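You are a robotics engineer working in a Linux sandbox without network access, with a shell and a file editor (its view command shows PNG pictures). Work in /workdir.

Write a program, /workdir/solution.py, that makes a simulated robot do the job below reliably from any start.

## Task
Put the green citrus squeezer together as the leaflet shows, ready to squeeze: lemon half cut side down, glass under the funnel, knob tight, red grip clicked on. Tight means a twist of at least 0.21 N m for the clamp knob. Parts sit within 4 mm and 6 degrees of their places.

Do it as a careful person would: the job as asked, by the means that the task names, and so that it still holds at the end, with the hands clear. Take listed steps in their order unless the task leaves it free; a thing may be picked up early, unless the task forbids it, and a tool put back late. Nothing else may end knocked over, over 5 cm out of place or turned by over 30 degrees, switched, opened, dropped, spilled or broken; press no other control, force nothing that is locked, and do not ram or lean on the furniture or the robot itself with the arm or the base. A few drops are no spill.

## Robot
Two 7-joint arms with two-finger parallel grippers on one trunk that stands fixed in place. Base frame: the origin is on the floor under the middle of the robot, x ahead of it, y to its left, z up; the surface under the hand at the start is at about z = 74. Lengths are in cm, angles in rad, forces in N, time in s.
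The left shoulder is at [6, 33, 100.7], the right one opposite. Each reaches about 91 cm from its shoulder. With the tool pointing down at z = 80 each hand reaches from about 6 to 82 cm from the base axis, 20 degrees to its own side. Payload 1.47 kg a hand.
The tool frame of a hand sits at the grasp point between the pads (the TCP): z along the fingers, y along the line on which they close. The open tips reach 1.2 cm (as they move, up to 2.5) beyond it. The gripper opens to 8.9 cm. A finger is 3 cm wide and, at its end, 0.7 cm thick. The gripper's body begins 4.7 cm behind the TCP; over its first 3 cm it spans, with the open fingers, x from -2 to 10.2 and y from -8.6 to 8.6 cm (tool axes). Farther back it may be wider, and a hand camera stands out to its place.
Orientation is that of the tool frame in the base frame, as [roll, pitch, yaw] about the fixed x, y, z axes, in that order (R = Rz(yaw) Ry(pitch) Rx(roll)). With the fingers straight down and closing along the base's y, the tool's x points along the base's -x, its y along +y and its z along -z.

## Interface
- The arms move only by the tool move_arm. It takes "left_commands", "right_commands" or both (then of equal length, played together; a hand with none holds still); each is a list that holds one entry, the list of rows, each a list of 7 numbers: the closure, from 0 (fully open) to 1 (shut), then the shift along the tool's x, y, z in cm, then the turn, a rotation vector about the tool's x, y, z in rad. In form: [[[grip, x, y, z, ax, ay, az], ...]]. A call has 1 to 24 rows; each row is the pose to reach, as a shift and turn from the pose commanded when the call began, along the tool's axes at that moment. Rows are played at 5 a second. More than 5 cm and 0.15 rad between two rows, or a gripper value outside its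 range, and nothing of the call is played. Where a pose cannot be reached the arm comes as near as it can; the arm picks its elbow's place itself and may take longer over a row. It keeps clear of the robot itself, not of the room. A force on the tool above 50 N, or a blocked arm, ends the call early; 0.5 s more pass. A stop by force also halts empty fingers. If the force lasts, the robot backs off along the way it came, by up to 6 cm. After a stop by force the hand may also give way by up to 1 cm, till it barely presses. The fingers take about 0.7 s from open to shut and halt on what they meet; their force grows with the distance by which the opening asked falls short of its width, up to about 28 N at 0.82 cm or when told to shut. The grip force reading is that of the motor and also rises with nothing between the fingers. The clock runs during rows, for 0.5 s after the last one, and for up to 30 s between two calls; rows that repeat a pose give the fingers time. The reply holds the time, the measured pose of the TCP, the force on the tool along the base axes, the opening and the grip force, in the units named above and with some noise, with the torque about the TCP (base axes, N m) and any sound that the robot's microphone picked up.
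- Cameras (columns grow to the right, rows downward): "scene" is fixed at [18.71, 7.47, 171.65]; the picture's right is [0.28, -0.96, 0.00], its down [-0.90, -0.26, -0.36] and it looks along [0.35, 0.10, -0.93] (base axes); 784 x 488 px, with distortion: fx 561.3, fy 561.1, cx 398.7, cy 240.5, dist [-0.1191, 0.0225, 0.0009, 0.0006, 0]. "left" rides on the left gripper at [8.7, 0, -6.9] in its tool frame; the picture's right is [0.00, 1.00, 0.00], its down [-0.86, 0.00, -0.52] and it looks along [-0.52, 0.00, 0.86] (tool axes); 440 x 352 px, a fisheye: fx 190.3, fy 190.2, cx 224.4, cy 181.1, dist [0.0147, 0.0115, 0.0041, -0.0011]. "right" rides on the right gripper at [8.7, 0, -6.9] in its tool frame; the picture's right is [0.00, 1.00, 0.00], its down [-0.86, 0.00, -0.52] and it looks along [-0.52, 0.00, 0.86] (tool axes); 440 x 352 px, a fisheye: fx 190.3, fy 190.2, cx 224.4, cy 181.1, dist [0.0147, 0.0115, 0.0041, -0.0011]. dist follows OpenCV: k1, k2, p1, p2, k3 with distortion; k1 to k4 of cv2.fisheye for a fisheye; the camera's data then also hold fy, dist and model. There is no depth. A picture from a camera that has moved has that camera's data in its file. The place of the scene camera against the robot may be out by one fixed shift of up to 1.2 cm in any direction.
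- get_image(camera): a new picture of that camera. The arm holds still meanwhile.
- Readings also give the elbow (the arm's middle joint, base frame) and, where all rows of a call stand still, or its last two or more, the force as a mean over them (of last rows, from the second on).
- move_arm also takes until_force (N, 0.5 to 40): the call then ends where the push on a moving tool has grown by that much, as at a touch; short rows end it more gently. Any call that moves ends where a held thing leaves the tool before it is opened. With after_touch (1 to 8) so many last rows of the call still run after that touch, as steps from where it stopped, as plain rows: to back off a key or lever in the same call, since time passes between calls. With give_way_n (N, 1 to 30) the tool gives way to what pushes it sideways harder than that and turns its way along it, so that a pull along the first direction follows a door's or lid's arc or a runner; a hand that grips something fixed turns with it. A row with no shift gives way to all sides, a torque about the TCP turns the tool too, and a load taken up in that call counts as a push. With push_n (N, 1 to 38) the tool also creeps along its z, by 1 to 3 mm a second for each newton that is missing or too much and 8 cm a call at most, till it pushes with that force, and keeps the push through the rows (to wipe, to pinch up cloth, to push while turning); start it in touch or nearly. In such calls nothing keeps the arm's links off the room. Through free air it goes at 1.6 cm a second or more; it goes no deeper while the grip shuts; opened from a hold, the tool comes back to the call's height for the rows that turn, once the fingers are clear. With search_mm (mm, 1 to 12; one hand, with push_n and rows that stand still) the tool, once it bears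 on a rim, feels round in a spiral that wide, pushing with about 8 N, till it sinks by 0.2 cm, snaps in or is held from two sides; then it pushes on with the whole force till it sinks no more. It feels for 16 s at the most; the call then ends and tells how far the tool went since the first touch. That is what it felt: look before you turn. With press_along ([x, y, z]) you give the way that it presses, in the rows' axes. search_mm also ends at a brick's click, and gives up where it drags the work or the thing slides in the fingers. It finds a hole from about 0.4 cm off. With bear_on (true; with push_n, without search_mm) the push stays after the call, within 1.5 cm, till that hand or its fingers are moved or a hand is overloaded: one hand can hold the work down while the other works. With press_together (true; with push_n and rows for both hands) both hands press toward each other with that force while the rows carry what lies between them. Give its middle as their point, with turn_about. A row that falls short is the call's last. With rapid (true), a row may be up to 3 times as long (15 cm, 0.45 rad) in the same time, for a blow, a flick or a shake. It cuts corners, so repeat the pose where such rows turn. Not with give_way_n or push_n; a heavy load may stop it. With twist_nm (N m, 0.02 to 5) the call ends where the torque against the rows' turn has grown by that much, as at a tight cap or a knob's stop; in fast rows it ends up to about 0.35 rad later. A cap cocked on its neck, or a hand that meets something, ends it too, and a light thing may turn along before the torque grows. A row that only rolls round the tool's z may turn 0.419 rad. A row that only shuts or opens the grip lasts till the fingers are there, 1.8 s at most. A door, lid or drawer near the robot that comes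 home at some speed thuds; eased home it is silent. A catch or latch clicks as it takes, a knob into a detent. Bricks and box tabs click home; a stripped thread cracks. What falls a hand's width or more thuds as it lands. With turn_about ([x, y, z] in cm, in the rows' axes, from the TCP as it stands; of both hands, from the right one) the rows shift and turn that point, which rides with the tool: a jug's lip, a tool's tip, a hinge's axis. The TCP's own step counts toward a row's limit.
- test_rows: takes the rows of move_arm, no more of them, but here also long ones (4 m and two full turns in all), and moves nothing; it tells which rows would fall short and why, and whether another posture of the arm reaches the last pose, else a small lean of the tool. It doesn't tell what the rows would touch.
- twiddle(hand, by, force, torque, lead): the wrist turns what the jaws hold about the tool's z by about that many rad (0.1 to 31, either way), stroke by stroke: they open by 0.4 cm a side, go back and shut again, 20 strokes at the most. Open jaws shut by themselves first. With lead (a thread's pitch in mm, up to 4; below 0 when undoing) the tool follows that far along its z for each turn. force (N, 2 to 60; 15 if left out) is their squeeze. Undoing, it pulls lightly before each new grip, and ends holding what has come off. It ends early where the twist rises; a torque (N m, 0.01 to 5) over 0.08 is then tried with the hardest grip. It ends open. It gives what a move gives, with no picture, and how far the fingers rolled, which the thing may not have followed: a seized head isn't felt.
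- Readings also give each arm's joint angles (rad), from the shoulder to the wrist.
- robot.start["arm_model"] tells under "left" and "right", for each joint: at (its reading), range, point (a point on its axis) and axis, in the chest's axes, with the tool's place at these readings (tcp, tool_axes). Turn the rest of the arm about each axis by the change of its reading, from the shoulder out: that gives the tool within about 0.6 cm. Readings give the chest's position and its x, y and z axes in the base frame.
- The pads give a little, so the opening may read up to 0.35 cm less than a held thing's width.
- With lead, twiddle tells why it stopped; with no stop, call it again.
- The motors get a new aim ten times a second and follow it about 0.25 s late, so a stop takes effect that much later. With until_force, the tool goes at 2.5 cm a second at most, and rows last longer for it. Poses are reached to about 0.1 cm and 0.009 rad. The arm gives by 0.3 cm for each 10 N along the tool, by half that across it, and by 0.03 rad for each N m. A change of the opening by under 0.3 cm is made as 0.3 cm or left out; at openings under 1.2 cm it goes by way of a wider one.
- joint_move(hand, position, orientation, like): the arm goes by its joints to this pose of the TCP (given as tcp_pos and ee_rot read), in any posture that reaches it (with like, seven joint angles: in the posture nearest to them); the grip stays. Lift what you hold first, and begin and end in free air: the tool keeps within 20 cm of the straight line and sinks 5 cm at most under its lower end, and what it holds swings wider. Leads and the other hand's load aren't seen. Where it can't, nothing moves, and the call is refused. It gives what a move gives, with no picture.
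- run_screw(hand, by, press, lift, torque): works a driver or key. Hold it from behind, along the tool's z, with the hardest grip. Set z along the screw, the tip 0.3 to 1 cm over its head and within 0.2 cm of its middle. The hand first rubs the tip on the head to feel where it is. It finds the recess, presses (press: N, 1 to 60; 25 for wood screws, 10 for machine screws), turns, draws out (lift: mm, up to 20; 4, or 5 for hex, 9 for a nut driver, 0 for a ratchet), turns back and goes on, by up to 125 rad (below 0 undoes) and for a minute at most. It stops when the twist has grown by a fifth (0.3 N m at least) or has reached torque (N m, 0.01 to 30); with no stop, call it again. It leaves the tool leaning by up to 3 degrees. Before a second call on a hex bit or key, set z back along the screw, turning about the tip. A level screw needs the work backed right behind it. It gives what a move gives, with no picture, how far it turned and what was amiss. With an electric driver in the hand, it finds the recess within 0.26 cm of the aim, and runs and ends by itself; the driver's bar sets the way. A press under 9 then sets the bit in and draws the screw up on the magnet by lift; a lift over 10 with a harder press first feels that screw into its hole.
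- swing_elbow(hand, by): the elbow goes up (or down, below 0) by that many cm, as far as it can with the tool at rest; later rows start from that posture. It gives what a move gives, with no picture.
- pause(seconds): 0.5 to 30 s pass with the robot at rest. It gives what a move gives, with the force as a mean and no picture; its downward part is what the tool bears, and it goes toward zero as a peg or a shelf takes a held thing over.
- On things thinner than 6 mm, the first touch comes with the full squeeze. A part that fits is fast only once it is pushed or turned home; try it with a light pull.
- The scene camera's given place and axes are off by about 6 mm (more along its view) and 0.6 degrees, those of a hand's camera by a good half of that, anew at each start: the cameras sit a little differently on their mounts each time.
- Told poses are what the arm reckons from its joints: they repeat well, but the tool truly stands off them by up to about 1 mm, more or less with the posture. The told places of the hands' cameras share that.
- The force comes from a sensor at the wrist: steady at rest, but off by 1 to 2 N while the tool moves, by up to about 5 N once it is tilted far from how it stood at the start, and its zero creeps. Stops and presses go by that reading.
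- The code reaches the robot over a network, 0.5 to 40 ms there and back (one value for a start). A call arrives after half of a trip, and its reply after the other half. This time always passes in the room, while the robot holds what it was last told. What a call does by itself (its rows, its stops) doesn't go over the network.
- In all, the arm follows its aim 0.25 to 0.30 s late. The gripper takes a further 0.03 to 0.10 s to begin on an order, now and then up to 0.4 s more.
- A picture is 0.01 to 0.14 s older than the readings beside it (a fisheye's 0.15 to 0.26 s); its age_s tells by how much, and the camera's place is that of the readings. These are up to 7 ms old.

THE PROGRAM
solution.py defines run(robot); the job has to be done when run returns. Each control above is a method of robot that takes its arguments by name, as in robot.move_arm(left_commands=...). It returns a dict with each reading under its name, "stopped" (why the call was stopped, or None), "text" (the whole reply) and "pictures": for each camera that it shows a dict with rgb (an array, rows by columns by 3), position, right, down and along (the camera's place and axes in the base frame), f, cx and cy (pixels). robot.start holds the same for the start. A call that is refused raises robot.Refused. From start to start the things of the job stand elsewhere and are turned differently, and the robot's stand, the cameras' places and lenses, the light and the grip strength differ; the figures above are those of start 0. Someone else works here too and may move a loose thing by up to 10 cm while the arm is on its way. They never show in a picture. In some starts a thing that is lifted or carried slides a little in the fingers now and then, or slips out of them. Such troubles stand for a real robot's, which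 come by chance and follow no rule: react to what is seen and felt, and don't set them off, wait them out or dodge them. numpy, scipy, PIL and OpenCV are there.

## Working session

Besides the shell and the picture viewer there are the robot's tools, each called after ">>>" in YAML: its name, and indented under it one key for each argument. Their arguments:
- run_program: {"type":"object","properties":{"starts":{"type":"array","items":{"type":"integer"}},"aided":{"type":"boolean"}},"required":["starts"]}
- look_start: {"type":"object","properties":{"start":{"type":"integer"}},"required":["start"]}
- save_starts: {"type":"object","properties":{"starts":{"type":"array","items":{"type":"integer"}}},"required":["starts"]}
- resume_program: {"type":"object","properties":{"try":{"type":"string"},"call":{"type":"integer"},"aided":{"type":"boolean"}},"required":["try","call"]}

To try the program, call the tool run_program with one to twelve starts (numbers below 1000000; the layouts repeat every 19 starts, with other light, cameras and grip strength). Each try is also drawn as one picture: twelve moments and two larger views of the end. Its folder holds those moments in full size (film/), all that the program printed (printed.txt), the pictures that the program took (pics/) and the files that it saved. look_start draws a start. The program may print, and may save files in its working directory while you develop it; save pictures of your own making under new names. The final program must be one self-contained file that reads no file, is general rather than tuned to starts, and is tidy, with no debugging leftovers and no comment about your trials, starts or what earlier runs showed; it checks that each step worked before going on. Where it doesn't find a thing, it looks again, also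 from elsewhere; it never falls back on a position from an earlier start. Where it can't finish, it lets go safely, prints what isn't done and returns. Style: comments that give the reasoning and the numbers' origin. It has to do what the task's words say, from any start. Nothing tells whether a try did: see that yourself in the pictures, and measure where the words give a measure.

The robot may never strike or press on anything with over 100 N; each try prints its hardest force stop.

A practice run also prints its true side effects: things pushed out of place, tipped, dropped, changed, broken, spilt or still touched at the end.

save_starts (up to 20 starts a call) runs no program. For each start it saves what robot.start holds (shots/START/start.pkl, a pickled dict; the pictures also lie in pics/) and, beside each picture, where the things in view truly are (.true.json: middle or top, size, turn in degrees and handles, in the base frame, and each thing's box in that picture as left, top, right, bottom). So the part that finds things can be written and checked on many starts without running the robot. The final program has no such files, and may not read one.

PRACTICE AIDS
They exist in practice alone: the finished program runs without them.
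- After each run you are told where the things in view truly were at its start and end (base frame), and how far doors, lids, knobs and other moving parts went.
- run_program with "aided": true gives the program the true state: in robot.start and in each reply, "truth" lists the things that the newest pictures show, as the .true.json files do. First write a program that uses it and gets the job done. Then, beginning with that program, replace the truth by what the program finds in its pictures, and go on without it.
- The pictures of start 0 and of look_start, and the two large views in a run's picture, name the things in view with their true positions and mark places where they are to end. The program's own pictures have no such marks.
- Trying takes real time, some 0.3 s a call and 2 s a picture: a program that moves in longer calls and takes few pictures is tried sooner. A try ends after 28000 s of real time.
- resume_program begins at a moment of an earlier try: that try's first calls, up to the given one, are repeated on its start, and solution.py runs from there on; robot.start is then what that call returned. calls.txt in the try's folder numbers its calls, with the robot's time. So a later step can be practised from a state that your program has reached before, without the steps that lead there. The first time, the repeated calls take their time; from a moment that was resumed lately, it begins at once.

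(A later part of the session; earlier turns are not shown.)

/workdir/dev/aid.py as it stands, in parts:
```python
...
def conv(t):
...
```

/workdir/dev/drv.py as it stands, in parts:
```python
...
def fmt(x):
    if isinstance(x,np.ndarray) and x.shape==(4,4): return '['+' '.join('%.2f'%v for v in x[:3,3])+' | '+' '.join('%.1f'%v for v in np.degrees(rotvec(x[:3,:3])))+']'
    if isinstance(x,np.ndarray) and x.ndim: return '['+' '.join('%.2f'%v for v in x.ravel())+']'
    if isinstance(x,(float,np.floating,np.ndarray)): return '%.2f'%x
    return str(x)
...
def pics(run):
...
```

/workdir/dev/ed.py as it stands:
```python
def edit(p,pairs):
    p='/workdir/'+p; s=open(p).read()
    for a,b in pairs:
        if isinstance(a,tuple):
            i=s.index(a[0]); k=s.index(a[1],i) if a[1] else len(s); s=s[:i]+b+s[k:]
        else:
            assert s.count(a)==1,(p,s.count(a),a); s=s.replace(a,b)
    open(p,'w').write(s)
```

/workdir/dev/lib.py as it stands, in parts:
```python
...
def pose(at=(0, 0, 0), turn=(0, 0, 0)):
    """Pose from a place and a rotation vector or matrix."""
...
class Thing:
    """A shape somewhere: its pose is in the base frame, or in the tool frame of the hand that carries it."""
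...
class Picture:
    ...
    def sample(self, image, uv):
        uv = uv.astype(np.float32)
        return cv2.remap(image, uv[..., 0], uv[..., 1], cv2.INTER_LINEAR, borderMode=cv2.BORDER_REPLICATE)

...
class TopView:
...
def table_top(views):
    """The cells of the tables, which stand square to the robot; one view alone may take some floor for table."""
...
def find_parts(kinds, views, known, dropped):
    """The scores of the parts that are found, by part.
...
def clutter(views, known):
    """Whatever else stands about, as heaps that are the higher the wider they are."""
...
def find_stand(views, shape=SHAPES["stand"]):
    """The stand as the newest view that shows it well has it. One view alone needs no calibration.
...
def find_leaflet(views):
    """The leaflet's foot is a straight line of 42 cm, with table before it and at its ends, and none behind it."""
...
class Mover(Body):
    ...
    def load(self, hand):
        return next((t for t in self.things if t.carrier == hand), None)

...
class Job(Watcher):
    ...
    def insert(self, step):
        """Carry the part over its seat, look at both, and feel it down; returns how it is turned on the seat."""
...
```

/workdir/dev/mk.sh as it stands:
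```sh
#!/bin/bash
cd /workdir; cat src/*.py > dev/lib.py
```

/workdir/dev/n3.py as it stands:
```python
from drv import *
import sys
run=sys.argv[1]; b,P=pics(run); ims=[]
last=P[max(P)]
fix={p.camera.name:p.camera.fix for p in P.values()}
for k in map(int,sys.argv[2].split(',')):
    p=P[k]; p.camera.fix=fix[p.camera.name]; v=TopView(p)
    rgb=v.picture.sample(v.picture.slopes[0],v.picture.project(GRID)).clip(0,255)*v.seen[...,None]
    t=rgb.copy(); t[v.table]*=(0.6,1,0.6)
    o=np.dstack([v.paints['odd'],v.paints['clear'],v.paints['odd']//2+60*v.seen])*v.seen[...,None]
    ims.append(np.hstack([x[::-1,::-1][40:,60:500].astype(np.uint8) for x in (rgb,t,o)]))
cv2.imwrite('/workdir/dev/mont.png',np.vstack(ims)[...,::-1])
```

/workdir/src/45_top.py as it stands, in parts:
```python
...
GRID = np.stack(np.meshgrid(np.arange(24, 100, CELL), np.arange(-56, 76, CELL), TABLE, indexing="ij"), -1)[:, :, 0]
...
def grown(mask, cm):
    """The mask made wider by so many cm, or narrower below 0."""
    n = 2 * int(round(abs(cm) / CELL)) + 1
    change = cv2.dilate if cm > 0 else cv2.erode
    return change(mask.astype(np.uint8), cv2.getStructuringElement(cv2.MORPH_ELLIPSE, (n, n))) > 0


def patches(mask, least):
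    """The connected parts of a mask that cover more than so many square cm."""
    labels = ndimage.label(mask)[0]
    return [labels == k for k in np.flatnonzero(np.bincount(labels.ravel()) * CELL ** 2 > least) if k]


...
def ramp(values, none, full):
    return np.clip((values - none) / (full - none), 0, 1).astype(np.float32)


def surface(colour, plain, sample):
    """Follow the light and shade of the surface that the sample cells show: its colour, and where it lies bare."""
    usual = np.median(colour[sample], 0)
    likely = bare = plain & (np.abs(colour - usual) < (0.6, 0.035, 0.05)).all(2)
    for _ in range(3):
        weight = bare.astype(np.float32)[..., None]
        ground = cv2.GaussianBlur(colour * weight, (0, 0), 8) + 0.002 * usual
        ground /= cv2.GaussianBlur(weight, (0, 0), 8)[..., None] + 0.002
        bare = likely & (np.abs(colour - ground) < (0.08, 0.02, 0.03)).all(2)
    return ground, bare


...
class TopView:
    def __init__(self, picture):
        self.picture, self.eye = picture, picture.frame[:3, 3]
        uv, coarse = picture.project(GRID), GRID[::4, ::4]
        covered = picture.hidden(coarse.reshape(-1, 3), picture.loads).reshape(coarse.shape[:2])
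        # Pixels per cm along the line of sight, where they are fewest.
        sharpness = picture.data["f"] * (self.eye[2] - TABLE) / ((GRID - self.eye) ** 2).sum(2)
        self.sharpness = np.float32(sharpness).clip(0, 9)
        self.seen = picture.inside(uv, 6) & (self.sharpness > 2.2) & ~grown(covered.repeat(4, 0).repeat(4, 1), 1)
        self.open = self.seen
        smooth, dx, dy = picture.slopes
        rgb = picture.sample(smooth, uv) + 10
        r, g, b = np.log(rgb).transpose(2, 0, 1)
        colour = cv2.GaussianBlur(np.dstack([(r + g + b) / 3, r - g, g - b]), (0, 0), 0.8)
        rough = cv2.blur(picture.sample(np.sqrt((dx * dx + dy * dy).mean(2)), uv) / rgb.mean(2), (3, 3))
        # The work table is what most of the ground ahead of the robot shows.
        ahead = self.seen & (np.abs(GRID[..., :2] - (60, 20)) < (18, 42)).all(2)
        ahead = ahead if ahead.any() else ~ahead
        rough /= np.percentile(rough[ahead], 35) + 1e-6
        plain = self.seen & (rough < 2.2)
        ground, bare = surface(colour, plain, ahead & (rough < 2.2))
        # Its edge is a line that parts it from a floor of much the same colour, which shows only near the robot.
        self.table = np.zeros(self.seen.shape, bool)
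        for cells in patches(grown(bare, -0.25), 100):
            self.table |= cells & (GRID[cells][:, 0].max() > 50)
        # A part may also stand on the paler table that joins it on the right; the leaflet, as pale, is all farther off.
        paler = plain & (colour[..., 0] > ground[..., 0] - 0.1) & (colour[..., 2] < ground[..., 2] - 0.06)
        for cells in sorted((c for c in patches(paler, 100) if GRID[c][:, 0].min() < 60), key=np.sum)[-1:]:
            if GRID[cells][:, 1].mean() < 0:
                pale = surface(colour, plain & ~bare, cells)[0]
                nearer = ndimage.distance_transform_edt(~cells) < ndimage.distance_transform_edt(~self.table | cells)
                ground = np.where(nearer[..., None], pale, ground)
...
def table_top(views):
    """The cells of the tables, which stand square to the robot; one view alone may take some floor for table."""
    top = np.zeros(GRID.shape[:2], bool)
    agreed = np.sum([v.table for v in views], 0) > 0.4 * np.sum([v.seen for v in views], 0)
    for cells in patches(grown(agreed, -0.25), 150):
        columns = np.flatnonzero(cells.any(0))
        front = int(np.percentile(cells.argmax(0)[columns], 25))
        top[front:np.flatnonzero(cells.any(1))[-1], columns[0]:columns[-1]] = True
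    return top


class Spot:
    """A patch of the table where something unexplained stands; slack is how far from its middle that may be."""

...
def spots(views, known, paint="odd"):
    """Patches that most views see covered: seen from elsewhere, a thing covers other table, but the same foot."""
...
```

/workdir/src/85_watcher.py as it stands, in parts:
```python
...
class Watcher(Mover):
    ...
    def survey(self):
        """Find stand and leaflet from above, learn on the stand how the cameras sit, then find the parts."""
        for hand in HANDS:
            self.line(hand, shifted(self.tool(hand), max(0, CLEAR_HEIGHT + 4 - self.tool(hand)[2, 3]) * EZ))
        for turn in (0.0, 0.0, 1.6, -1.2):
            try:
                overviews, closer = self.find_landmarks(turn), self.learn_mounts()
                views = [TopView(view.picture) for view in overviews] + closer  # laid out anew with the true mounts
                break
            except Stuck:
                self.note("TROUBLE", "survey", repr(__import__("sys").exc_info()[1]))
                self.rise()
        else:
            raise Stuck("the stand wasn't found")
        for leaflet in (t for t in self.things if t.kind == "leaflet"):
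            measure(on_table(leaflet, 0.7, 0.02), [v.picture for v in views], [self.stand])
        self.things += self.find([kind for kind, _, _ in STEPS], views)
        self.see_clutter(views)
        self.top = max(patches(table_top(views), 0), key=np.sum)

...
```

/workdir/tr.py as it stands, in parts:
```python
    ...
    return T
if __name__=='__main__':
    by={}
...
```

View /workdir/dev/mont.png

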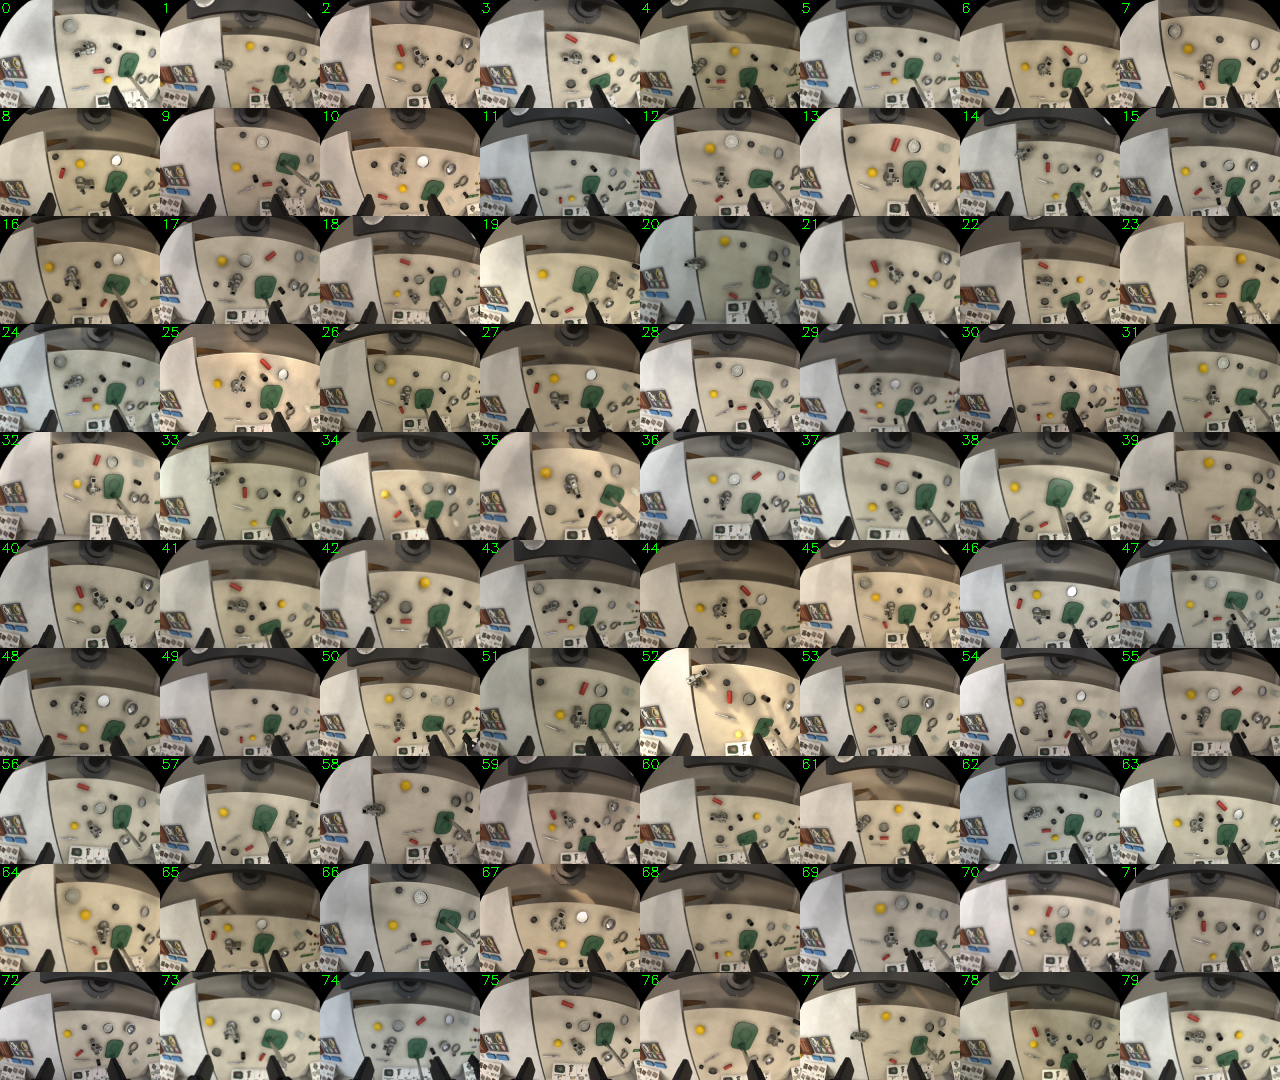

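>>> run_program:
  starts: [1025,1034,1035,1042,1061,1065,1067,1020,1074,1009]
  aided: true

```text
start 1025: the program ran to its end; ended at 174 s after 58 calls; force stops 0; side effects: none; picture: runs/090_start1025/film.png
truly, at the start (base frame, cm): squeezer stand middle [63.2, 5.0, 85.8], turned -90.0 degrees; drip dish middle [49.5, 9.6, 74.7], turned 90.0 degrees; juice glass middle [72.0, 38.4, 76.8], turned 93.0 degrees; spacer sleeve middle [68.4, 19.0, 76.4], turned 2.0 degrees; spacer sleeve middle [51.2, -1.3, 76.4], turned 166.0 degrees; funnel bracket middle [77.5, 23.9, 74.9], turned -87.0 degrees; juice funnel middle [51.4, 42.5, 76.2], turned 174.0 degrees; round strainer middle [77.9, 2.7, 74.8], turned -79.0 degrees; small lemon half middle [54.9, -23.9, 75.7], turned 173.0 degrees; squeezer head middle [54.3, -12.6, 78.1], turned 59.0 degrees; lever rod middle [81.4, -18.0, 74.7], turned 85.0 degrees; clamp knob middle [67.9, -7.8, 75.0], turned 104.0 degrees; lever grip middle [45.1, -0.7, 75.2], turned -14.0 degrees
truly, at the end (base frame, cm): squeezer stand middle [63.2, 5.0, 85.8], turned -90.0 degrees; drip dish middle [49.5, 9.6, 74.7], turned 90.0 degrees; juice glass middle [72.0, 38.4, 76.8], turned 93.0 degrees; spacer sleeve middle [68.4, 19.0, 76.4], turned 2.0 degrees; spacer sleeve middle [51.2, -1.3, 76.4], turned 166.0 degrees; funnel bracket middle [77.5, 23.9, 74.9], turned -87.0 degrees; juice funnel middle [51.4, 42.5, 76.2], turned 174.0 degrees; round strainer middle [77.9, 2.7, 74.8], turned -79.0 degrees; small lemon half middle [54.9, -23.9, 75.7], turned 173.0 degrees; squeezer head middle [54.3, -12.6, 78.1], turned 59.0 degrees; lever rod middle [81.4, -18.0, 74.7], turned 85.0 degrees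; clamp knob middle [67.9, -7.8, 75.0], turned 104.0 degrees; lever grip middle [45.1, -0.7, 75.2], turned -14.0 degrees; crank knob middle [51.2, 50.5, 75.6], turned -90.0 degrees; mill paddle middle [50.2, 61.0, 78.7], turned -90.0 degrees; crown nut middle [60.2, 50.5, 74.8], turned -90.0 degrees
['dish not fitted', 'glass not fitted'] 174.3 cpu 29

start 1034: the program ran to its end; ended at 212 s after 76 calls; force stops 0; side effects: none; picture: runs/090_start1034/film.png
truly, at the start (base frame, cm): squeezer stand middle [60.3, -0.8, 85.8], turned -93.0 degrees; drip dish middle [52.9, 32.1, 74.7], turned 157.0 degrees; juice glass middle [72.0, 23.2, 76.8], turned 59.0 degrees; spacer sleeve middle [70.6, -11.2, 76.4], turned -43.0 degrees; spacer sleeve middle [72.1, 3.9, 76.4], turned -179.0 degrees; funnel bracket middle [60.1, 16.0, 74.9], turned -99.0 degrees; juice funnel middle [43.4, 6.1, 76.2], turned -94.0 degrees; round strainer middle [45.0, -7.9, 74.8], turned -81.0 degrees; small lemon half middle [48.7, -32.1, 75.7], turned -119.0 degrees; squeezer head middle [56.7, -14.8, 78.1], turned 114.0 degrees; lever rod middle [69.8, -23.2, 74.7], turned 90.0 degrees; clamp knob middle [44.6, -22.0, 75.0], turned 53.0 degrees; lever grip middle [62.7, -25.3, 75.2], turned -106.0 degrees; crank knob middle [46.2, 45.5, 75.6], turned -90.0 degrees; crown nut middle [55.2, 45.5, 74.8], turned -90.0 degrees
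truly, at the end (base frame, cm): squeezer stand middle [60.3, -0.8, 85.8], turned -93.0 degrees; drip dish middle [52.9, 32.1, 74.7], turned 157.0 degrees; juice glass middle [72.0, 23.2, 76.8], turned 59.0 degrees; spacer sleeve middle [70.6, -11.2, 76.4], turned -43.0 degrees; spacer sleeve middle [72.1, 3.9, 76.4], turned -179.0 degrees; funnel bracket middle [60.1, 16.0, 74.9], turned -99.0 degrees; juice funnel middle [43.4, 6.1, 76.2], turned -94.0 degrees; round strainer middle [45.0, -7.9, 74.8], turned -81.0 degrees; small lemon half middle [48.7, -32.1, 75.7], turned -119.0 degrees; squeezer head middle [56.7, -14.8, 78.1], turned 114.0 degrees; lever rod middle [69.8, -23.2, 74.7], turned 90.0 degrees; clamp knob middle [44.6, -22.0, 75.0], turned 53.0 degrees; lever grip middle [62.7, -25.3, 75.2], turned -106.0 degrees; mill paddle middle [45.2, 56.0, 78.7], turned -90.0 degrees; crank knob middle [46.2, 45.5, 75.6], turned -90.0 degrees; thumb nut middle [55.2, 52.0, 74.6], turned -90.0 degrees
['dish not fitted', 'glass not fitted'] 211.8 cpu 30

start 1035: the program ran to its end; ended at 162 s after 54 calls; force stops 0; side effects: none; picture: runs/090_start1035/film.png
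truly, at the start (base frame, cm): squeezer stand middle [52.0, -1.9, 85.8], turned 168.0 degrees; drip dish middle [37.5, -4.0, 74.7], turned -37.0 degrees; juice glass middle [46.8, 13.3, 76.8], turned -68.0 degrees; spacer sleeve middle [62.0, -20.6, 76.4], turned 133.0 degrees; spacer sleeve middle [48.5, 27.6, 76.4], turned -171.0 degrees; funnel bracket middle [67.4, 14.2, 74.9], turned 179.0 degrees; juice funnel middle [67.3, 0.9, 76.2], turned 132.0 degrees; round strainer middle [60.9, -37.3, 74.8], turned 137.0 degrees; small lemon half middle [41.3, -38.1, 75.7], turned 76.0 degrees; squeezer head middle [46.9, -26.2, 78.1], turned -66.0 degrees; lever rod middle [70.3, -25.6, 74.7], turned 98.0 degrees; clamp knob middle [40.7, -14.3, 75.0], turned 113.0 degrees; lever grip middle [64.4, -8.2, 75.2], turned -82.0 degrees; crank knob middle [41.2, 40.5, 75.6], turned -90.0 degrees; crown nut middle [50.2, 40.5, 74.8], turned -90.0 degrees
truly, at the end (base frame, cm): squeezer stand middle [52.0, -1.9, 85.8], turned 168.0 degrees; drip dish middle [37.5, -4.0, 74.7], turned -37.0 degrees; juice glass middle [46.8, 13.3, 76.8], turned -68.0 degrees; spacer sleeve middle [62.0, -20.6, 76.4], turned 133.0 degrees; spacer sleeve middle [48.5, 27.6, 76.4], turned -171.0 degrees; funnel bracket middle [67.4, 14.2, 74.9], turned 179.0 degrees; juice funnel middle [67.3, 0.9, 76.2], turned 132.0 degrees; round strainer middle [60.9, -37.3, 74.8], turned 137.0 degrees; small lemon half middle [41.3, -38.1, 75.7], turned 76.0 degrees; squeezer head middle [46.9, -26.2, 78.1], turned -66.0 degrees; lever rod middle [70.3, -25.6, 74.7], turned 98.0 degrees; clamp knob middle [40.7, -14.3, 75.0], turned 113.0 degrees; lever grip middle [64.4, -8.2, 75.2], turned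 -82.0 degrees; mill paddle middle [40.2, 51.0, 78.7], turned -90.0 degrees; crank knob middle [41.2, 40.5, 75.6], turned -90.0 degrees; thumb nut middle [50.2, 52.5, 74.6], turned -90.0 degrees
['dish not fitted', 'glass not fitted'] 162.1 cpu 25

start 1042: the program ran to its end; ended at 149 s after 51 calls; force stops 0; side effects: none; picture: runs/090_start1042/film.png
truly, at the start (base frame, cm): squeezer stand middle [57.8, 6.3, 85.8], turned -82.0 degrees; drip dish middle [71.6, 19.6, 74.7], turned 94.0 degrees; juice glass middle [51.0, 37.6, 76.8], turned 6.0 degrees; spacer sleeve middle [48.6, 23.3, 76.4], turned 159.0 degrees; spacer sleeve middle [42.6, 6.7, 76.4], turned 17.0 degrees; funnel bracket middle [51.1, 48.3, 74.9], turned 87.0 degrees; juice funnel middle [73.3, 3.7, 76.2], turned -53.0 degrees; round strainer middle [51.8, -12.5, 74.8], turned -112.0 degrees; small lemon half middle [39.9, -4.6, 75.7], turned -30.0 degrees; squeezer head middle [48.0, -25.1, 78.1], turned -129.0 degrees; lever rod middle [67.1, -16.0, 74.7], turned 87.0 degrees; clamp knob middle [59.8, -21.1, 75.0], turned 119.0 degrees; lever grip middle [60.0, -12.2, 75.2], turned -154.0 degrees
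truly, at the end (base frame, cm): squeezer stand middle [57.8, 6.3, 85.8], turned -82.0 degrees; drip dish middle [71.6, 19.6, 74.7], turned 94.0 degrees; juice glass middle [51.0, 37.6, 76.8], turned 6.0 degrees; spacer sleeve middle [48.6, 23.3, 76.4], turned 159.0 degrees; spacer sleeve middle [42.6, 6.7, 76.4], turned 17.0 degrees; funnel bracket middle [51.1, 48.3, 74.9], turned 87.0 degrees; juice funnel middle [73.3, 3.7, 76.2], turned -53.0 degrees; round strainer middle [51.8, -12.5, 74.8], turned -112.0 degrees; small lemon half middle [39.9, -4.6, 75.7], turned -30.0 degrees; squeezer head middle [48.0, -25.1, 78.1], turned -129.0 degrees; lever rod middle [67.1, -16.0, 74.7], turned 87.0 degrees; clamp knob middle [59.8, -21.1, 75.0], turned 119.0 degrees; lever grip middle [60.0, -12.2, 75.2], turned -154.0 degrees; crank knob middle [46.2, 55.5, 75.6], turned -90.0 degrees; mill paddle middle [45.2, 66.0, 78.7], turned -90.0 degrees; crown nut middle [55.2, 55.5, 74.8], turned -90.0 degrees
['dish not fitted', 'glass not fitted'] 149.0 cpu 25

start 1061: the program ran to its end; ended at 145 s after 55 calls; force stops 0; side effects: none; picture: runs/090_start1061/film.png
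truly, at the start (base frame, cm): squeezer stand middle [57.8, 6.3, 85.8], turned -82.0 degrees; drip dish middle [71.6, 19.6, 74.7], turned 94.0 degrees; juice glass middle [51.0, 37.6, 76.8], turned 6.0 degrees; spacer sleeve middle [48.6, 23.3, 76.4], turned 159.0 degrees; spacer sleeve middle [42.6, 6.7, 76.4], turned 17.0 degrees; funnel bracket middle [51.1, 48.3, 74.9], turned 87.0 degrees; juice funnel middle [73.3, 3.7, 76.2], turned -53.0 degrees; round strainer middle [51.8, -12.5, 74.8], turned -112.0 degrees; small lemon half middle [39.9, -4.6, 75.7], turned -30.0 degrees; squeezer head middle [48.0, -25.1, 78.1], turned -129.0 degrees; lever rod middle [67.1, -16.0, 74.7], turned 87.0 degrees; clamp knob middle [59.8, -21.1, 75.0], turned 119.0 degrees; lever grip middle [60.0, -12.2, 75.2], turned -154.0 degrees
truly, at the end (base frame, cm): squeezer stand middle [54.9, 1.2, 85.8], turned -82.0 degrees; drip dish middle [71.6, 19.6, 74.7], turned 94.0 degrees; juice glass middle [51.0, 37.6, 76.8], turned 6.0 degrees; spacer sleeve middle [48.6, 23.3, 76.4], turned 159.0 degrees; spacer sleeve middle [42.6, 6.7, 76.4], turned 17.0 degrees; funnel bracket middle [51.1, 48.3, 74.9], turned 87.0 degrees; juice funnel middle [73.3, 3.7, 76.2], turned -53.0 degrees; round strainer middle [51.8, -12.5, 74.8], turned -112.0 degrees; small lemon half middle [39.9, -4.6, 75.7], turned -30.0 degrees; squeezer head middle [48.0, -25.1, 78.1], turned -129.0 degrees; lever rod middle [67.1, -16.0, 74.7], turned 87.0 degrees; clamp knob middle [59.8, -21.1, 75.0], turned 119.0 degrees; lever grip middle [60.0, -12.2, 75.2], turned -154.0 degrees; crank knob middle [46.2, 55.5, 75.6], turned -90.0 degrees; mill paddle middle [45.2, 66.0, 78.7], turned -90.0 degrees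; crown nut middle [55.2, 55.5, 74.8], turned -90.0 degrees
15 survey survey Moved('the stand not where expected')
['dish not fitted', 'glass not fitted'] 145.4 cpu 24

start 1065: the program ran to its end; ended at 160 s after 57 calls; force stops 0; side effects: none; picture: runs/090_start1065/film.png
truly, at the start (base frame, cm): squeezer stand middle [58.6, 4.5, 85.8], turned -97.0 degrees; drip dish middle [44.9, 1.8, 74.7], turned 105.0 degrees; juice glass middle [49.8, 27.3, 76.8], turned -48.0 degrees; spacer sleeve middle [47.7, 38.9, 76.4], turned 107.0 degrees; spacer sleeve middle [74.4, 15.4, 76.4], turned 47.0 degrees; funnel bracket middle [62.2, 37.4, 74.9], turned -151.0 degrees; juice funnel middle [65.2, 21.9, 76.2], turned 64.0 degrees; round strainer middle [78.0, 0.7, 74.8], turned -25.0 degrees; small lemon half middle [47.3, -17.1, 75.7], turned 7.0 degrees; squeezer head middle [58.3, -15.0, 78.1], turned -4.0 degrees; lever rod middle [83.1, -21.3, 74.7], turned 113.0 degrees; clamp knob middle [43.0, -29.4, 75.0], turned -56.0 degrees; lever grip middle [52.1, -26.9, 75.2], turned -85.0 degrees; crank knob middle [51.2, 50.5, 75.6], turned -90.0 degrees
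truly, at the end (base frame, cm): squeezer stand middle [58.6, 4.5, 85.8], turned -97.0 degrees; drip dish middle [44.9, 1.8, 74.7], turned 105.0 degrees; juice glass middle [49.8, 27.3, 76.8], turned -48.0 degrees; spacer sleeve middle [47.7, 38.9, 76.4], turned 107.0 degrees; spacer sleeve middle [74.4, 15.4, 76.4], turned 47.0 degrees; funnel bracket middle [62.2, 37.4, 74.9], turned -151.0 degrees; juice funnel middle [65.2, 21.9, 76.2], turned 64.0 degrees; round strainer middle [78.0, 0.7, 74.8], turned -25.0 degrees; small lemon half middle [47.3, -17.1, 75.7], turned 7.0 degrees; squeezer head middle [58.3, -15.0, 78.1], turned -4.0 degrees; lever rod middle [83.1, -21.3, 74.7], turned 113.0 degrees; clamp knob middle [43.0, -29.4, 75.0], turned -56.0 degrees; lever grip middle [52.1, -26.9, 75.2], turned -85.0 degrees; crank knob middle [51.2, 50.5, 75.6], turned -90.0 degrees; mill paddle middle [50.2, 61.0, 78.7], turned -90.0 degrees; crown nut middle [60.2, 50.5, 74.8], turned -90.0 degrees
['dish not fitted', 'glass not fitted'] 160.0 cpu 28

start 1067: the program ran to its end; ended at 170 s after 58 calls; force stops 0; side effects: none; picture: runs/090_start1067/film.png
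truly, at the start (base frame, cm): squeezer stand middle [65.0, 10.1, 85.8], turned -102.0 degrees; drip dish middle [46.9, 1.6, 74.7], turned -159.0 degrees; juice glass middle [73.0, 25.7, 76.8], turned 48.0 degrees; spacer sleeve middle [69.3, 40.7, 76.4], turned 77.0 degrees; spacer sleeve middle [77.9, 5.0, 76.4], turned -6.0 degrees; funnel bracket middle [58.7, 31.0, 74.9], turned -148.0 degrees; juice funnel middle [48.5, 15.7, 76.2], turned 55.0 degrees; round strainer middle [77.7, -6.9, 74.8], turned 9.0 degrees; small lemon half middle [62.4, -8.0, 75.7], turned -30.0 degrees; squeezer head middle [48.5, -9.6, 78.1], turned 67.0 degrees; lever rod middle [76.8, -18.2, 74.7], turned 91.0 degrees; clamp knob middle [47.9, -21.9, 75.0], turned -169.0 degrees; lever grip middle [68.4, -20.4, 75.2], turned -175.0 degrees; crank knob middle [51.2, 50.5, 75.6], turned -90.0 degrees; crown nut middle [60.2, 50.5, 74.8], turned -90.0 degrees; mill paddle middle [50.2, 61.0, 78.7], turned -90.0 degrees
truly, at the end (base frame, cm): squeezer stand middle [65.0, 10.1, 85.8], turned -102.0 degrees; drip dish middle [46.9, 1.6, 74.7], turned -159.0 degrees; juice glass middle [73.0, 25.7, 76.8], turned 48.0 degrees; spacer sleeve middle [69.3, 40.7, 76.4], turned 77.0 degrees; spacer sleeve middle [77.9, 5.0, 76.4], turned -6.0 degrees; funnel bracket middle [58.7, 31.0, 74.9], turned -148.0 degrees; juice funnel middle [48.5, 15.7, 76.2], turned 55.0 degrees; round strainer middle [77.7, -6.9, 74.8], turned 9.0 degrees; small lemon half middle [62.4, -8.0, 75.7], turned -30.0 degrees; squeezer head middle [48.5, -9.6, 78.1], turned 67.0 degrees; lever rod middle [76.8, -18.2, 74.7], turned 91.0 degrees; clamp knob middle [47.9, -21.9, 75.0], turned -169.0 degrees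; lever grip middle [68.4, -20.4, 75.2], turned -175.0 degrees; crank knob middle [51.2, 50.5, 75.6], turned -90.0 degrees; mill paddle middle [50.2, 61.0, 78.7], turned -90.0 degrees; crown nut middle [60.2, 50.5, 74.8], turned -90.0 degrees
['dish not fitted', 'glass not fitted'] 170.3 cpu 29

start 1020: the program ran to its end; ended at 161 s after 55 calls; force stops 0; side effects: none; picture: runs/090_start1020/film.png
truly, at the start (base frame, cm): squeezer stand middle [56.0, 15.8, 85.8], turned 93.0 degrees; drip dish middle [37.1, 30.5, 74.7], turned 167.0 degrees; juice glass middle [41.4, 45.6, 76.8], turned 123.0 degrees; spacer sleeve middle [68.8, 15.0, 76.4], turned -42.0 degrees; spacer sleeve middle [44.8, 31.2, 76.4], turned 61.0 degrees; funnel bracket middle [66.2, 43.6, 74.9], turned 114.0 degrees; juice funnel middle [63.9, 30.6, 76.2], turned -130.0 degrees; round strainer middle [41.6, 20.3, 74.8], turned -148.0 degrees; small lemon half middle [36.5, -8.6, 75.7], turned 119.0 degrees; squeezer head middle [47.4, -23.8, 78.1], turned 167.0 degrees; lever rod middle [62.2, -3.5, 74.7], turned 103.0 degrees; clamp knob middle [37.9, 0.8, 75.0], turned -112.0 degrees; lever grip middle [69.2, -2.4, 75.2], turned 177.0 degrees
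truly, at the end (base frame, cm): squeezer stand middle [56.0, 15.8, 85.8], turned 93.0 degrees; drip dish middle [37.1, 30.5, 74.7], turned 167.0 degrees; juice glass middle [41.4, 45.6, 76.8], turned 123.0 degrees; spacer sleeve middle [68.8, 15.0, 76.4], turned -42.0 degrees; spacer sleeve middle [44.8, 31.2, 76.4], turned 61.0 degrees; funnel bracket middle [66.2, 43.6, 74.9], turned 114.0 degrees; juice funnel middle [63.9, 30.6, 76.2], turned -130.0 degrees; round strainer middle [41.6, 20.3, 74.8], turned -148.0 degrees; small lemon half middle [36.5, -8.6, 75.7], turned 119.0 degrees; squeezer head middle [47.4, -23.8, 78.1], turned 167.0 degrees; lever rod middle [62.2, -3.5, 74.7], turned 103.0 degrees; clamp knob middle [37.9, 0.8, 75.0], turned -112.0 degrees; lever grip middle [69.2, -2.4, 75.2], turned 177.0 degrees; crank knob middle [41.2, 60.5, 75.6], turned -90.0 degrees; crown nut middle [50.2, 60.5, 74.8], turned -90.0 degrees; mill paddle middle [40.2, 71.0, 78.7], turned -90.0 degrees
['dish not fitted', 'glass not fitted'] 160.9 cpu 30

start 1074: the program ran to its end; ended at 150 s after 52 calls; force stops 0; side effects: none; picture: runs/090_start1074/film.png
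truly, at the start (base frame, cm): squeezer stand middle [57.8, -0.5, 85.8], turned -90.0 degrees; drip dish middle [36.9, 18.1, 74.7], turned 149.0 degrees; juice glass middle [36.0, 28.1, 76.8], turned -3.0 degrees; spacer sleeve middle [58.5, 10.1, 76.4], turned -49.0 degrees; spacer sleeve middle [69.3, 12.1, 76.4], turned -23.0 degrees; funnel bracket middle [59.7, 31.5, 74.9], turned -82.0 degrees; juice funnel middle [54.5, 18.6, 76.2], turned 13.0 degrees; round strainer middle [42.4, -12.6, 74.8], turned -180.0 degrees; small lemon half middle [42.4, -24.1, 75.7], turned -34.0 degrees; squeezer head middle [54.1, -17.9, 78.1], turned -111.0 degrees; lever rod middle [68.5, -24.2, 74.7], turned 86.0 degrees; clamp knob middle [55.3, -29.0, 75.0], turned 169.0 degrees; lever grip middle [39.2, -0.2, 75.2], turned 70.0 degrees; crank knob middle [41.2, 45.5, 75.6], turned -90.0 degrees; crown nut middle [50.2, 45.5, 74.8], turned -90.0 degrees
truly, at the end (base frame, cm): squeezer stand middle [57.8, -0.5, 85.8], turned -90.0 degrees; drip dish middle [36.9, 18.1, 74.7], turned 149.0 degrees; juice glass middle [36.0, 28.1, 76.8], turned -3.0 degrees; spacer sleeve middle [58.5, 10.1, 76.4], turned -49.0 degrees; spacer sleeve middle [69.3, 12.1, 76.4], turned -23.0 degrees; funnel bracket middle [59.7, 31.5, 74.9], turned -82.0 degrees; juice funnel middle [54.5, 18.6, 76.2], turned 13.0 degrees; round strainer middle [42.4, -12.6, 74.8], turned -180.0 degrees; small lemon half middle [42.4, -24.1, 75.7], turned -34.0 degrees; squeezer head middle [54.1, -17.9, 78.1], turned -111.0 degrees; lever rod middle [68.5, -24.2, 74.7], turned 86.0 degrees; clamp knob middle [55.3, -29.0, 75.0], turned 169.0 degrees; lever grip middle [39.2, -0.2, 75.2], turned 70.0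 degrees; mill paddle middle [40.2, 56.0, 78.7], turned -90.0 degrees; crank knob middle [41.2, 45.5, 75.6], turned -90.0 degrees; thumb nut middle [50.2, 52.0, 74.6], turned -90.0 degrees
['dish not fitted', 'glass not fitted'] 149.7 cpu 24

start 1009: the program ran to its end; ended at 168 s after 62 calls; force stops 0; side effects: none; picture: runs/090_start1009/film.png
truly, at the start (base frame, cm): squeezer stand middle [48.0, 16.0, 85.8], turned 173.0 degrees; drip dish middle [42.3, 33.6, 74.7], turned 82.0 degrees; juice glass middle [57.2, 32.5, 76.8], turned 146.0 degrees; spacer sleeve middle [56.8, -3.9, 76.4], turned 37.0 degrees; spacer sleeve middle [59.2, 15.4, 76.4], turned -3.0 degrees; funnel bracket middle [55.8, 46.1, 74.9], turned -172.0 degrees; juice funnel middle [67.2, 35.0, 76.2], turned -119.0 degrees; round strainer middle [37.2, -1.5, 74.8], turned -174.0 degrees; small lemon half middle [51.1, -14.3, 75.7], turned 2.0 degrees; squeezer head middle [68.2, 16.9, 78.1], turned -22.0 degrees; lever rod middle [66.5, -8.9, 74.7], turned 123.0 degrees; clamp knob middle [34.3, -11.1, 75.0], turned -89.0 degrees; lever grip middle [61.5, 4.2, 75.2], turned -146.0 degrees; crank knob middle [41.2, 60.5, 75.6], turned -90.0 degrees; crown nut middle [50.2, 60.5, 74.8], turned -90.0 degrees; thumb nut middle [50.2, 67.0, 74.6], turned -90.0 degrees
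truly, at the end (base frame, cm): squeezer stand middle [48.0, 16.0, 85.8], turned 173.0 degrees; drip dish middle [42.3, 33.6, 74.7], turned 82.0 degrees; juice glass middle [57.2, 32.5, 76.8], turned 146.0 degrees; spacer sleeve middle [56.8, -3.9, 76.4], turned 37.0 degrees; spacer sleeve middle [59.2, 15.4, 76.4], turned -3.0 degrees; funnel bracket middle [55.8, 46.1, 74.9], turned -172.0 degrees; juice funnel middle [67.2, 35.0, 76.2], turned -119.0 degrees; round strainer middle [37.2, -1.5, 74.8], turned -174.0 degrees; small lemon half middle [51.1, -14.3, 75.7], turned 2.0 degrees; squeezer head middle [68.2, 16.9, 78.1], turned -22.0 degrees; lever rod middle [66.5, -8.9, 74.7], turned 123.0 degrees; clamp knob middle [34.3, -11.1, 75.0], turned -89.0 degrees; lever grip middle [61.5, 4.2, 75.2], turned -146.0 degrees; crank knob middle [41.2, 60.5, 75.6], turned -90.0 degrees; crown nut middle [50.2, 60.5, 74.8], turned -90.0 degrees; mill paddle middle [40.2, 71.0, 78.7], turned -90.0 degrees
['dish not fitted', 'glass not fitted'] 167.9 cpu 30
```

```bash
cd /workdir/dev && export OMP_NUM_THREADS=1 OPENBLAS_NUM_THREADS=1 && cat > n5.py <<'E'
"""offline survey check: n5.py 'glob' ... ; uses the recorded survey pictures"""
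from drv import *
import sys,glob,lib,inspect
from multiprocessing import Pool
def truth_of(P):
    T=[]
    for k in sorted(P,reverse=True):
        for t in P[k].truth or []:
            if t['name'] in NAMES or 'citrus' in t['name']:
                same=[u for u in T if u['name']==t['name']]
                if not same or (t['name']=='spacer sleeve' and len(same)==1 and np.linalg.norm(np.subtract(same[0]['centre'],t['centre']))>2): T.append(t)
    return T
def one(run):
  try:
    b,P=pics(run); P={k:p for k,p in P.items() if p.tag=='survey'}
    if len(P)<13: return ''
    T=truth_of(P); ks=sorted(P); cal=[k for k in ks if np.allclose(P[k].camera.fix,np.eye(4))]; first=cal[-1]-11
    out=run+': '; lf=[t for t in T if 'citrus' in t['name']]
    sets=[list(range(a,a+4)) for a in range(1,first+1,4)] if first%4==1 else [list(range(first,first+4))]
    for st in sets:
        V=[TopView(P[k]) for k in st]; s=find_stand(V); L=find_leaflet(V)
        out+=('S' if s else 'NOSTAND')+(' L%s '%fmt(L.pose[:2,3]-lf[0]['centre'][:2]+(9.7,0)) if L and lf else ' L ' if L else ' NOLEAFLET ')
    j=pickle.load(open(f'/workdir/runs/{run}/state_0.pkl','rb'))
    for p in P.values(): p.camera.fix=j.cameras[p.camera.name].fix
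    known=[Thing(t.kind,t.pose) for t in j.things if t.kind in('stand','leaflet')]
    for name,sel in (('12',ks[first-1:first+11]),('all',ks[first-1:])):
        V=[TopView(P[k]) for k in sel]; F=find_parts([k for k,_,_ in STEPS],V,known,False); bad=[]
        for t in T:
            k=NAMES.get(t['name'])
            if k in(None,'stand'): continue
            m=conv(t).middle; c=[(np.linalg.norm((f.middle-m)[:2]),F[f]) for f in F if f.kind==k]
            if not c or min(c)[0]>0.8: bad.append(k+('@%.1f'%min(c)[0] if c else ''))
            elif min(c)[1]<0.36*CLEARNESS[k]: bad.append(f'({k} {min(c)[1]:.2f})')
        top=table_top(V); c=GRID[top&(np.abs(GRID[...,1]-10)<25)]
        out+=f'| {name}: {" ".join(bad)} m{np.mean(list(F.values())):.2f} '
    H=clutter(V,known+list(F)).shape.skin; out+=f'front {c[:,0].min():.0f} clut {np.sum((H[:,1]<35)&(H[:,0]<80)&(H[:,1]>-42))//16}'
    return out
  except Exception: return run+' ERR '+traceback.format_exc()[-200:]
if __name__=='__main__':
    runs=[os.path.basename(os.path.dirname(f)) for g in sys.argv[1:] for f in sorted(glob.glob(f'/workdir/runs/{g}/pics.pkl'))]
    with Pool(2) as p:
        for r in p.imap(one,runs):
            if r: print(r,flush=True)
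E
time python3 n5.py '084_*' '089_*' '090_*' | tee n5_before.txt
```

```text
084_start150: S NOLEAFLET S NOLEAFLET S L[0.36 -0.55] | 12: glass m0.57 | all: glass (funnel 0.29) m0.55 front 32 clut 27
089_start1004: S L[-1.41 -1.53] | 12: (rod 0.35) m0.57 | all:  m0.58 front 36 clut 0
089_start1045: S L[0.36 0.18] | 12: (glass 0.19) m0.58 | all:  m0.58 front 32 clut 0
089_start1052: S L[0.30 0.37] | 12: head (rod 0.32) knob grip m0.57 | all: head (rod 0.31) knob grip m0.56 front 32 clut 319
089_start9: S L[0.63 0.11] | 12:  m0.55 | all:  m0.56 front 32 clut 0
090_start1009: S L[0.12 0.08] | 12: (funnel 0.35) (rod 0.35) m0.55 | all:  m0.58 front 32 clut 0
090_start1020: S L[-0.20 -0.20] | 12: (rod 0.35) m0.56 | all:  m0.58 front 32 clut 1
090_start1025: S L[-0.65 -0.14] | 12: (glass 0.17) (rod 0.31) m0.55 | all: (glass 0.23) m0.57 front 42 clut 88
090_start1034: S L[0.34 -1.37] | 12: rod m0.52 | all:  m0.51 front 36 clut 16
090_start1035: S L[0.27 0.05] | 12:  m0.56 | all:  m0.52 front 32 clut 0
090_start1042: S L[-1.16 -0.07] | 12: (rod 0.35) m0.53 | all:  m0.54 front 36 clut 0
090_start1061: S L[0.43 -0.65] S L[0.46 0.07] | 12:  m0.58 | all:  m0.58 front 36 clut 0
090_start1065: S L[-0.23 -0.59] | 12:  m0.57 | all:  m0.59 front 42 clut 68
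090_start1067: S L[0.36 0.65] | 12: (rod 0.32) m0.57 | all:  m0.57 front 42 clut 0
090_start1074: S L[-0.40 -0.13] | 12:  m0.58 | all:  m0.59 front 32 clut 0
real	4m48.854s
user	9m10.712s
sys	0m1.741s
```

```bash
cd /workdir && export OMP_NUM_THREADS=1 OPENBLAS_NUM_THREADS=1 && cp -r src dev/src_before_clip && grep -n "\.table\b\|table_top\|self\.top" src/*.py && python3 - <<'E'
import sys; sys.path.insert(0,'dev')
from ed import edit
edit('src/45_top.py',[
('''def surface(colour, plain, sample):''','''def unclipped(rgb, ahead):
    """Strong light clips the table's red, then its green; the hue of its brightest sound cells restores them."""
    sound = rgb[ahead & (np.abs(rgb[..., 0] - 230) < 14) & (rgb[..., 2] > 125)]
    for channel in (1, 0) if len(sound) > 200 else ():
        lost = rgb[..., channel + 1] * np.median(sound[:, channel] / sound[:, channel + 1]) - rgb[..., channel]
        rgb[..., channel] += ramp(rgb[..., channel], 244, 250) * np.maximum(lost, 0)
    return rgb


def surface(colour, plain, sample):'''),
('''        self.open = self.seen
        smooth, dx, dy = picture.slopes
        rgb = picture.sample(smooth, uv) + 10
        r, g, b''','''        # The work table is what most of the ground ahead of the robot shows.
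        ahead = self.seen & (np.abs(GRID[..., :2] - (60, 20)) < (18, 42)).all(2)
        smooth, dx, dy = picture.slopes
        rgb = picture.sample(smooth, uv)
        white = rgb[..., 2] > 249
        self.open = self.seen = self.seen & ~grown(grown(white, -3.25), 3.75)  # a glare wider than any part
        ahead = ahead & ~white if (ahead & ~white).any() else np.ones_like(ahead)
        rgb = unclipped(rgb, ahead) + 10
        r, g, b'''),
('''        # The work table is what most of the ground ahead of the robot shows.
        ahead = self.seen & (np.abs(GRID[..., :2] - (60, 20)) < (18, 42)).all(2)
        ahead = ahead if ahead.any() else ~ahead
        rough /= np.percentile(rough[ahead], 35) + 1e-6
        plain = self.seen & (rough < 2.2)
''','''        rough /= np.percentile(rough[ahead], 35) + 1e-6
        plain = self.seen & (rough < 2.2) & ~white
'''),
])
edit('src/85_watcher.py',[('for turn in (0.0, 0.0, 1.6, -1.2):','for turn in (0.0, 0.0, 1.6, -1.2) * 2:')])
E
dev/mk.sh; cd dev; python3 n3.py 084_start150 1,2,4,10
```

```text
src/45_top.py:86:        self.table = np.zeros(self.seen.shape, bool)
src/45_top.py:88:            self.table |= cells & (GRID[cells][:, 0].max() > 50)
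src/45_top.py:94:                nearer = ndimage.distance_transform_edt(~cells) < ndimage.distance_transform_edt(~self.table | cells)
src/45_top.py:96:                self.table |= cells
src/45_top.py:137:def table_top(views):
src/45_top.py:140:    agreed = np.sum([v.table for v in views], 0) > 0.4 * np.sum([v.seen for v in views], 0)
src/45_top.py:171:    top = table_top(views)
src/45_top.py:361:    table = grown(np.any([v.table for v in views], 0), 0.75)
src/85_watcher.py:26:        self.stand = self.others = self.top = None
src/85_watcher.py:78:        self.top = max(patches(table_top(views), 0), key=np.sum)
src/90_job.py:242:        points = GRID[::8, ::8][grown(self.top, -radius - 1)[::8, ::8]]
```

View /workdir/dev/mont.png

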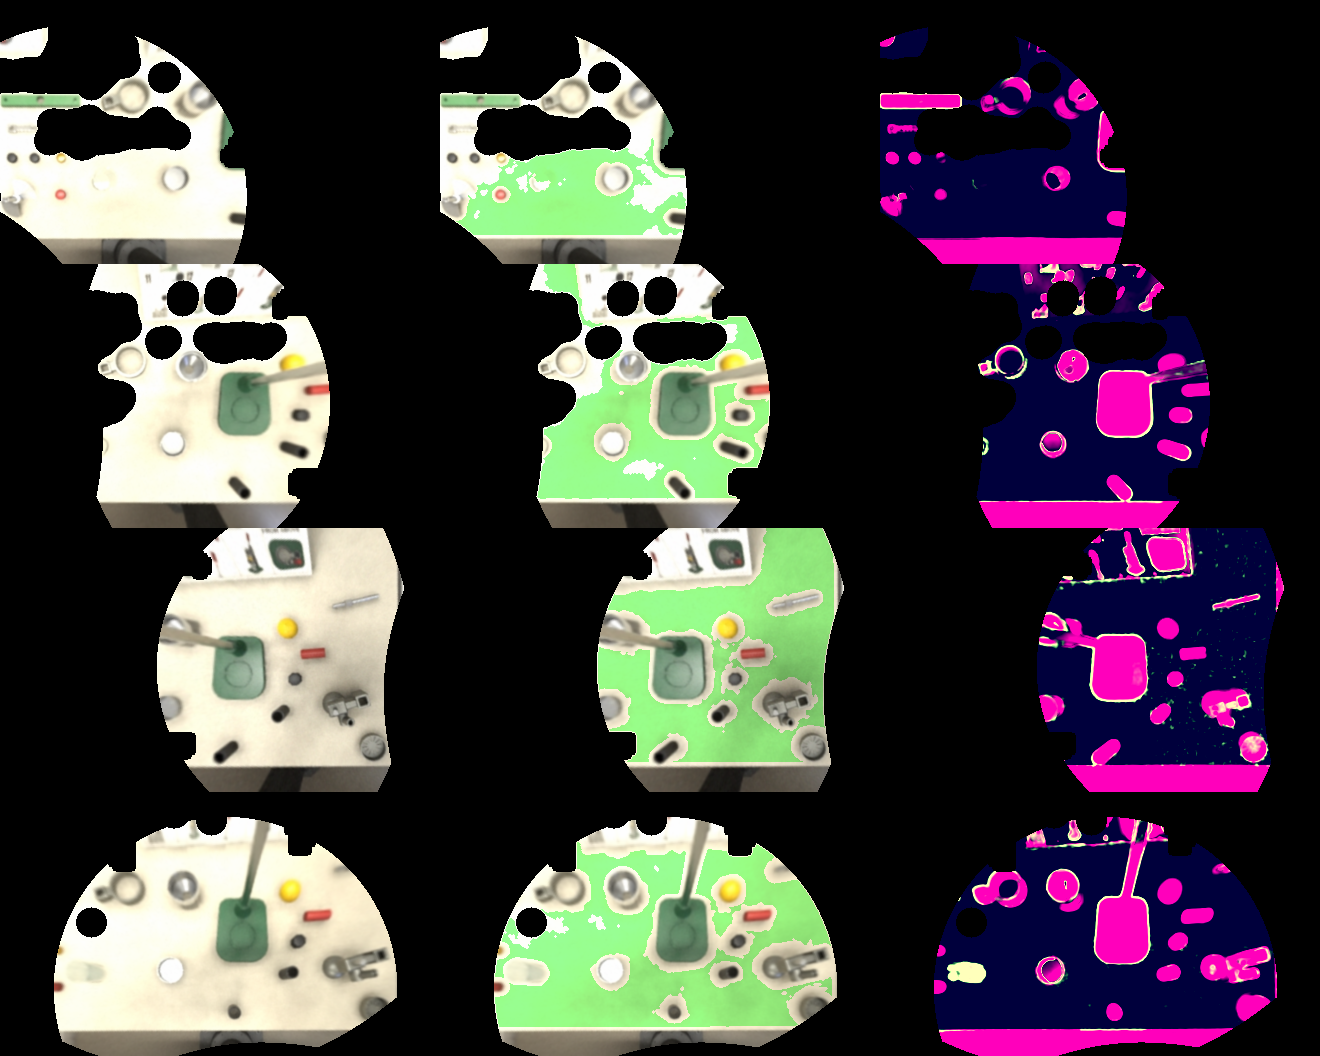

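```bash
cd /workdir && export OMP_NUM_THREADS=1 OPENBLAS_NUM_THREADS=1 && python3 - <<'E'
import sys; sys.path.insert(0,'dev')
from ed import edit
edit('src/45_top.py',[
('''    """The cells of the tables, which stand square to the robot; one view alone may take some floor for table."""
    top = np.zeros(GRID.shape[:2], bool)
    agreed = np.sum([v.table for v in views], 0) > 0.4 * np.sum([v.seen for v in views], 0)
    for cells in patches(grown(agreed, -0.25), 150):
        columns = np.flatnonzero(cells.any(0))
        front = int(np.percentile(cells.argmax(0)[columns], 25))
        top[front:np.flatnonzero(cells.any(1))[-1], columns[0]:columns[-1]] = True
    return top
''','''    """The cells of the tables, which stand square to the robot; one view alone may take some floor for table.

    Shadows and parts may cut a piece off from its front edge, but no table begins farther off than the one on its left.
    """
    top, front = np.zeros(GRID.shape[:2], bool), len(GRID)
    agreed = np.sum([v.table for v in views], 0) > 0.4 * np.sum([v.seen for v in views], 0)
    for cells in sorted(patches(grown(agreed, -0.25), 150), key=lambda c: -GRID[c][:, 1].max()):
        columns = np.flatnonzero(cells.any(0))
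        front = min(front, int(np.percentile(cells.argmax(0)[columns], 25)))
        top[front:np.flatnonzero(cells.any(1))[-1], columns[0]:columns[-1]] = True
    return top
''')])
E
dev/mk.sh; cd dev; cat > n6.py <<'E'
from drv import *
import sys
ims=[]
for run in sys.argv[1:]:
    b,P=pics(run); P={k:p for k,p in P.items() if p.tag=='survey'}; ks=sorted(P); first=[k for k in ks if np.allclose(P[k].camera.fix,np.eye(4))][-1]-11
    j=pickle.load(open(f'/workdir/runs/{run}/state_0.pkl','rb'))
    for p in P.values(): p.camera.fix=j.cameras[p.camera.name].fix
    known=[Thing(t.kind,t.pose) for t in j.things if t.kind in('stand','leaflet')]
    V=[TopView(P[k]) for k in ks[first-1:first+15]]; S=spots(V,known); top=table_top(V); m=S[0].maps
    agreed = np.sum([v.table for v in V], 0) > 0.4 * np.sum([v.seen for v in V], 0)
    a=np.dstack([agreed*120,agreed*120+top*100,top*100]); o=np.dstack([m['odd']*255,m['clear']*255,np.any([s.cells for s in S],0)*255])
    ims.append(np.hstack([x[::-1,::-1][30:].astype(np.uint8) for x in (a,o)]))
cv2.imwrite('/workdir/dev/mont.png',np.vstack(ims)[...,::-1])
E
python3 n6.py 084_start150 089_start1052 090_start1025 090_start1034 090_start1065
```

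```text
(no output)
```

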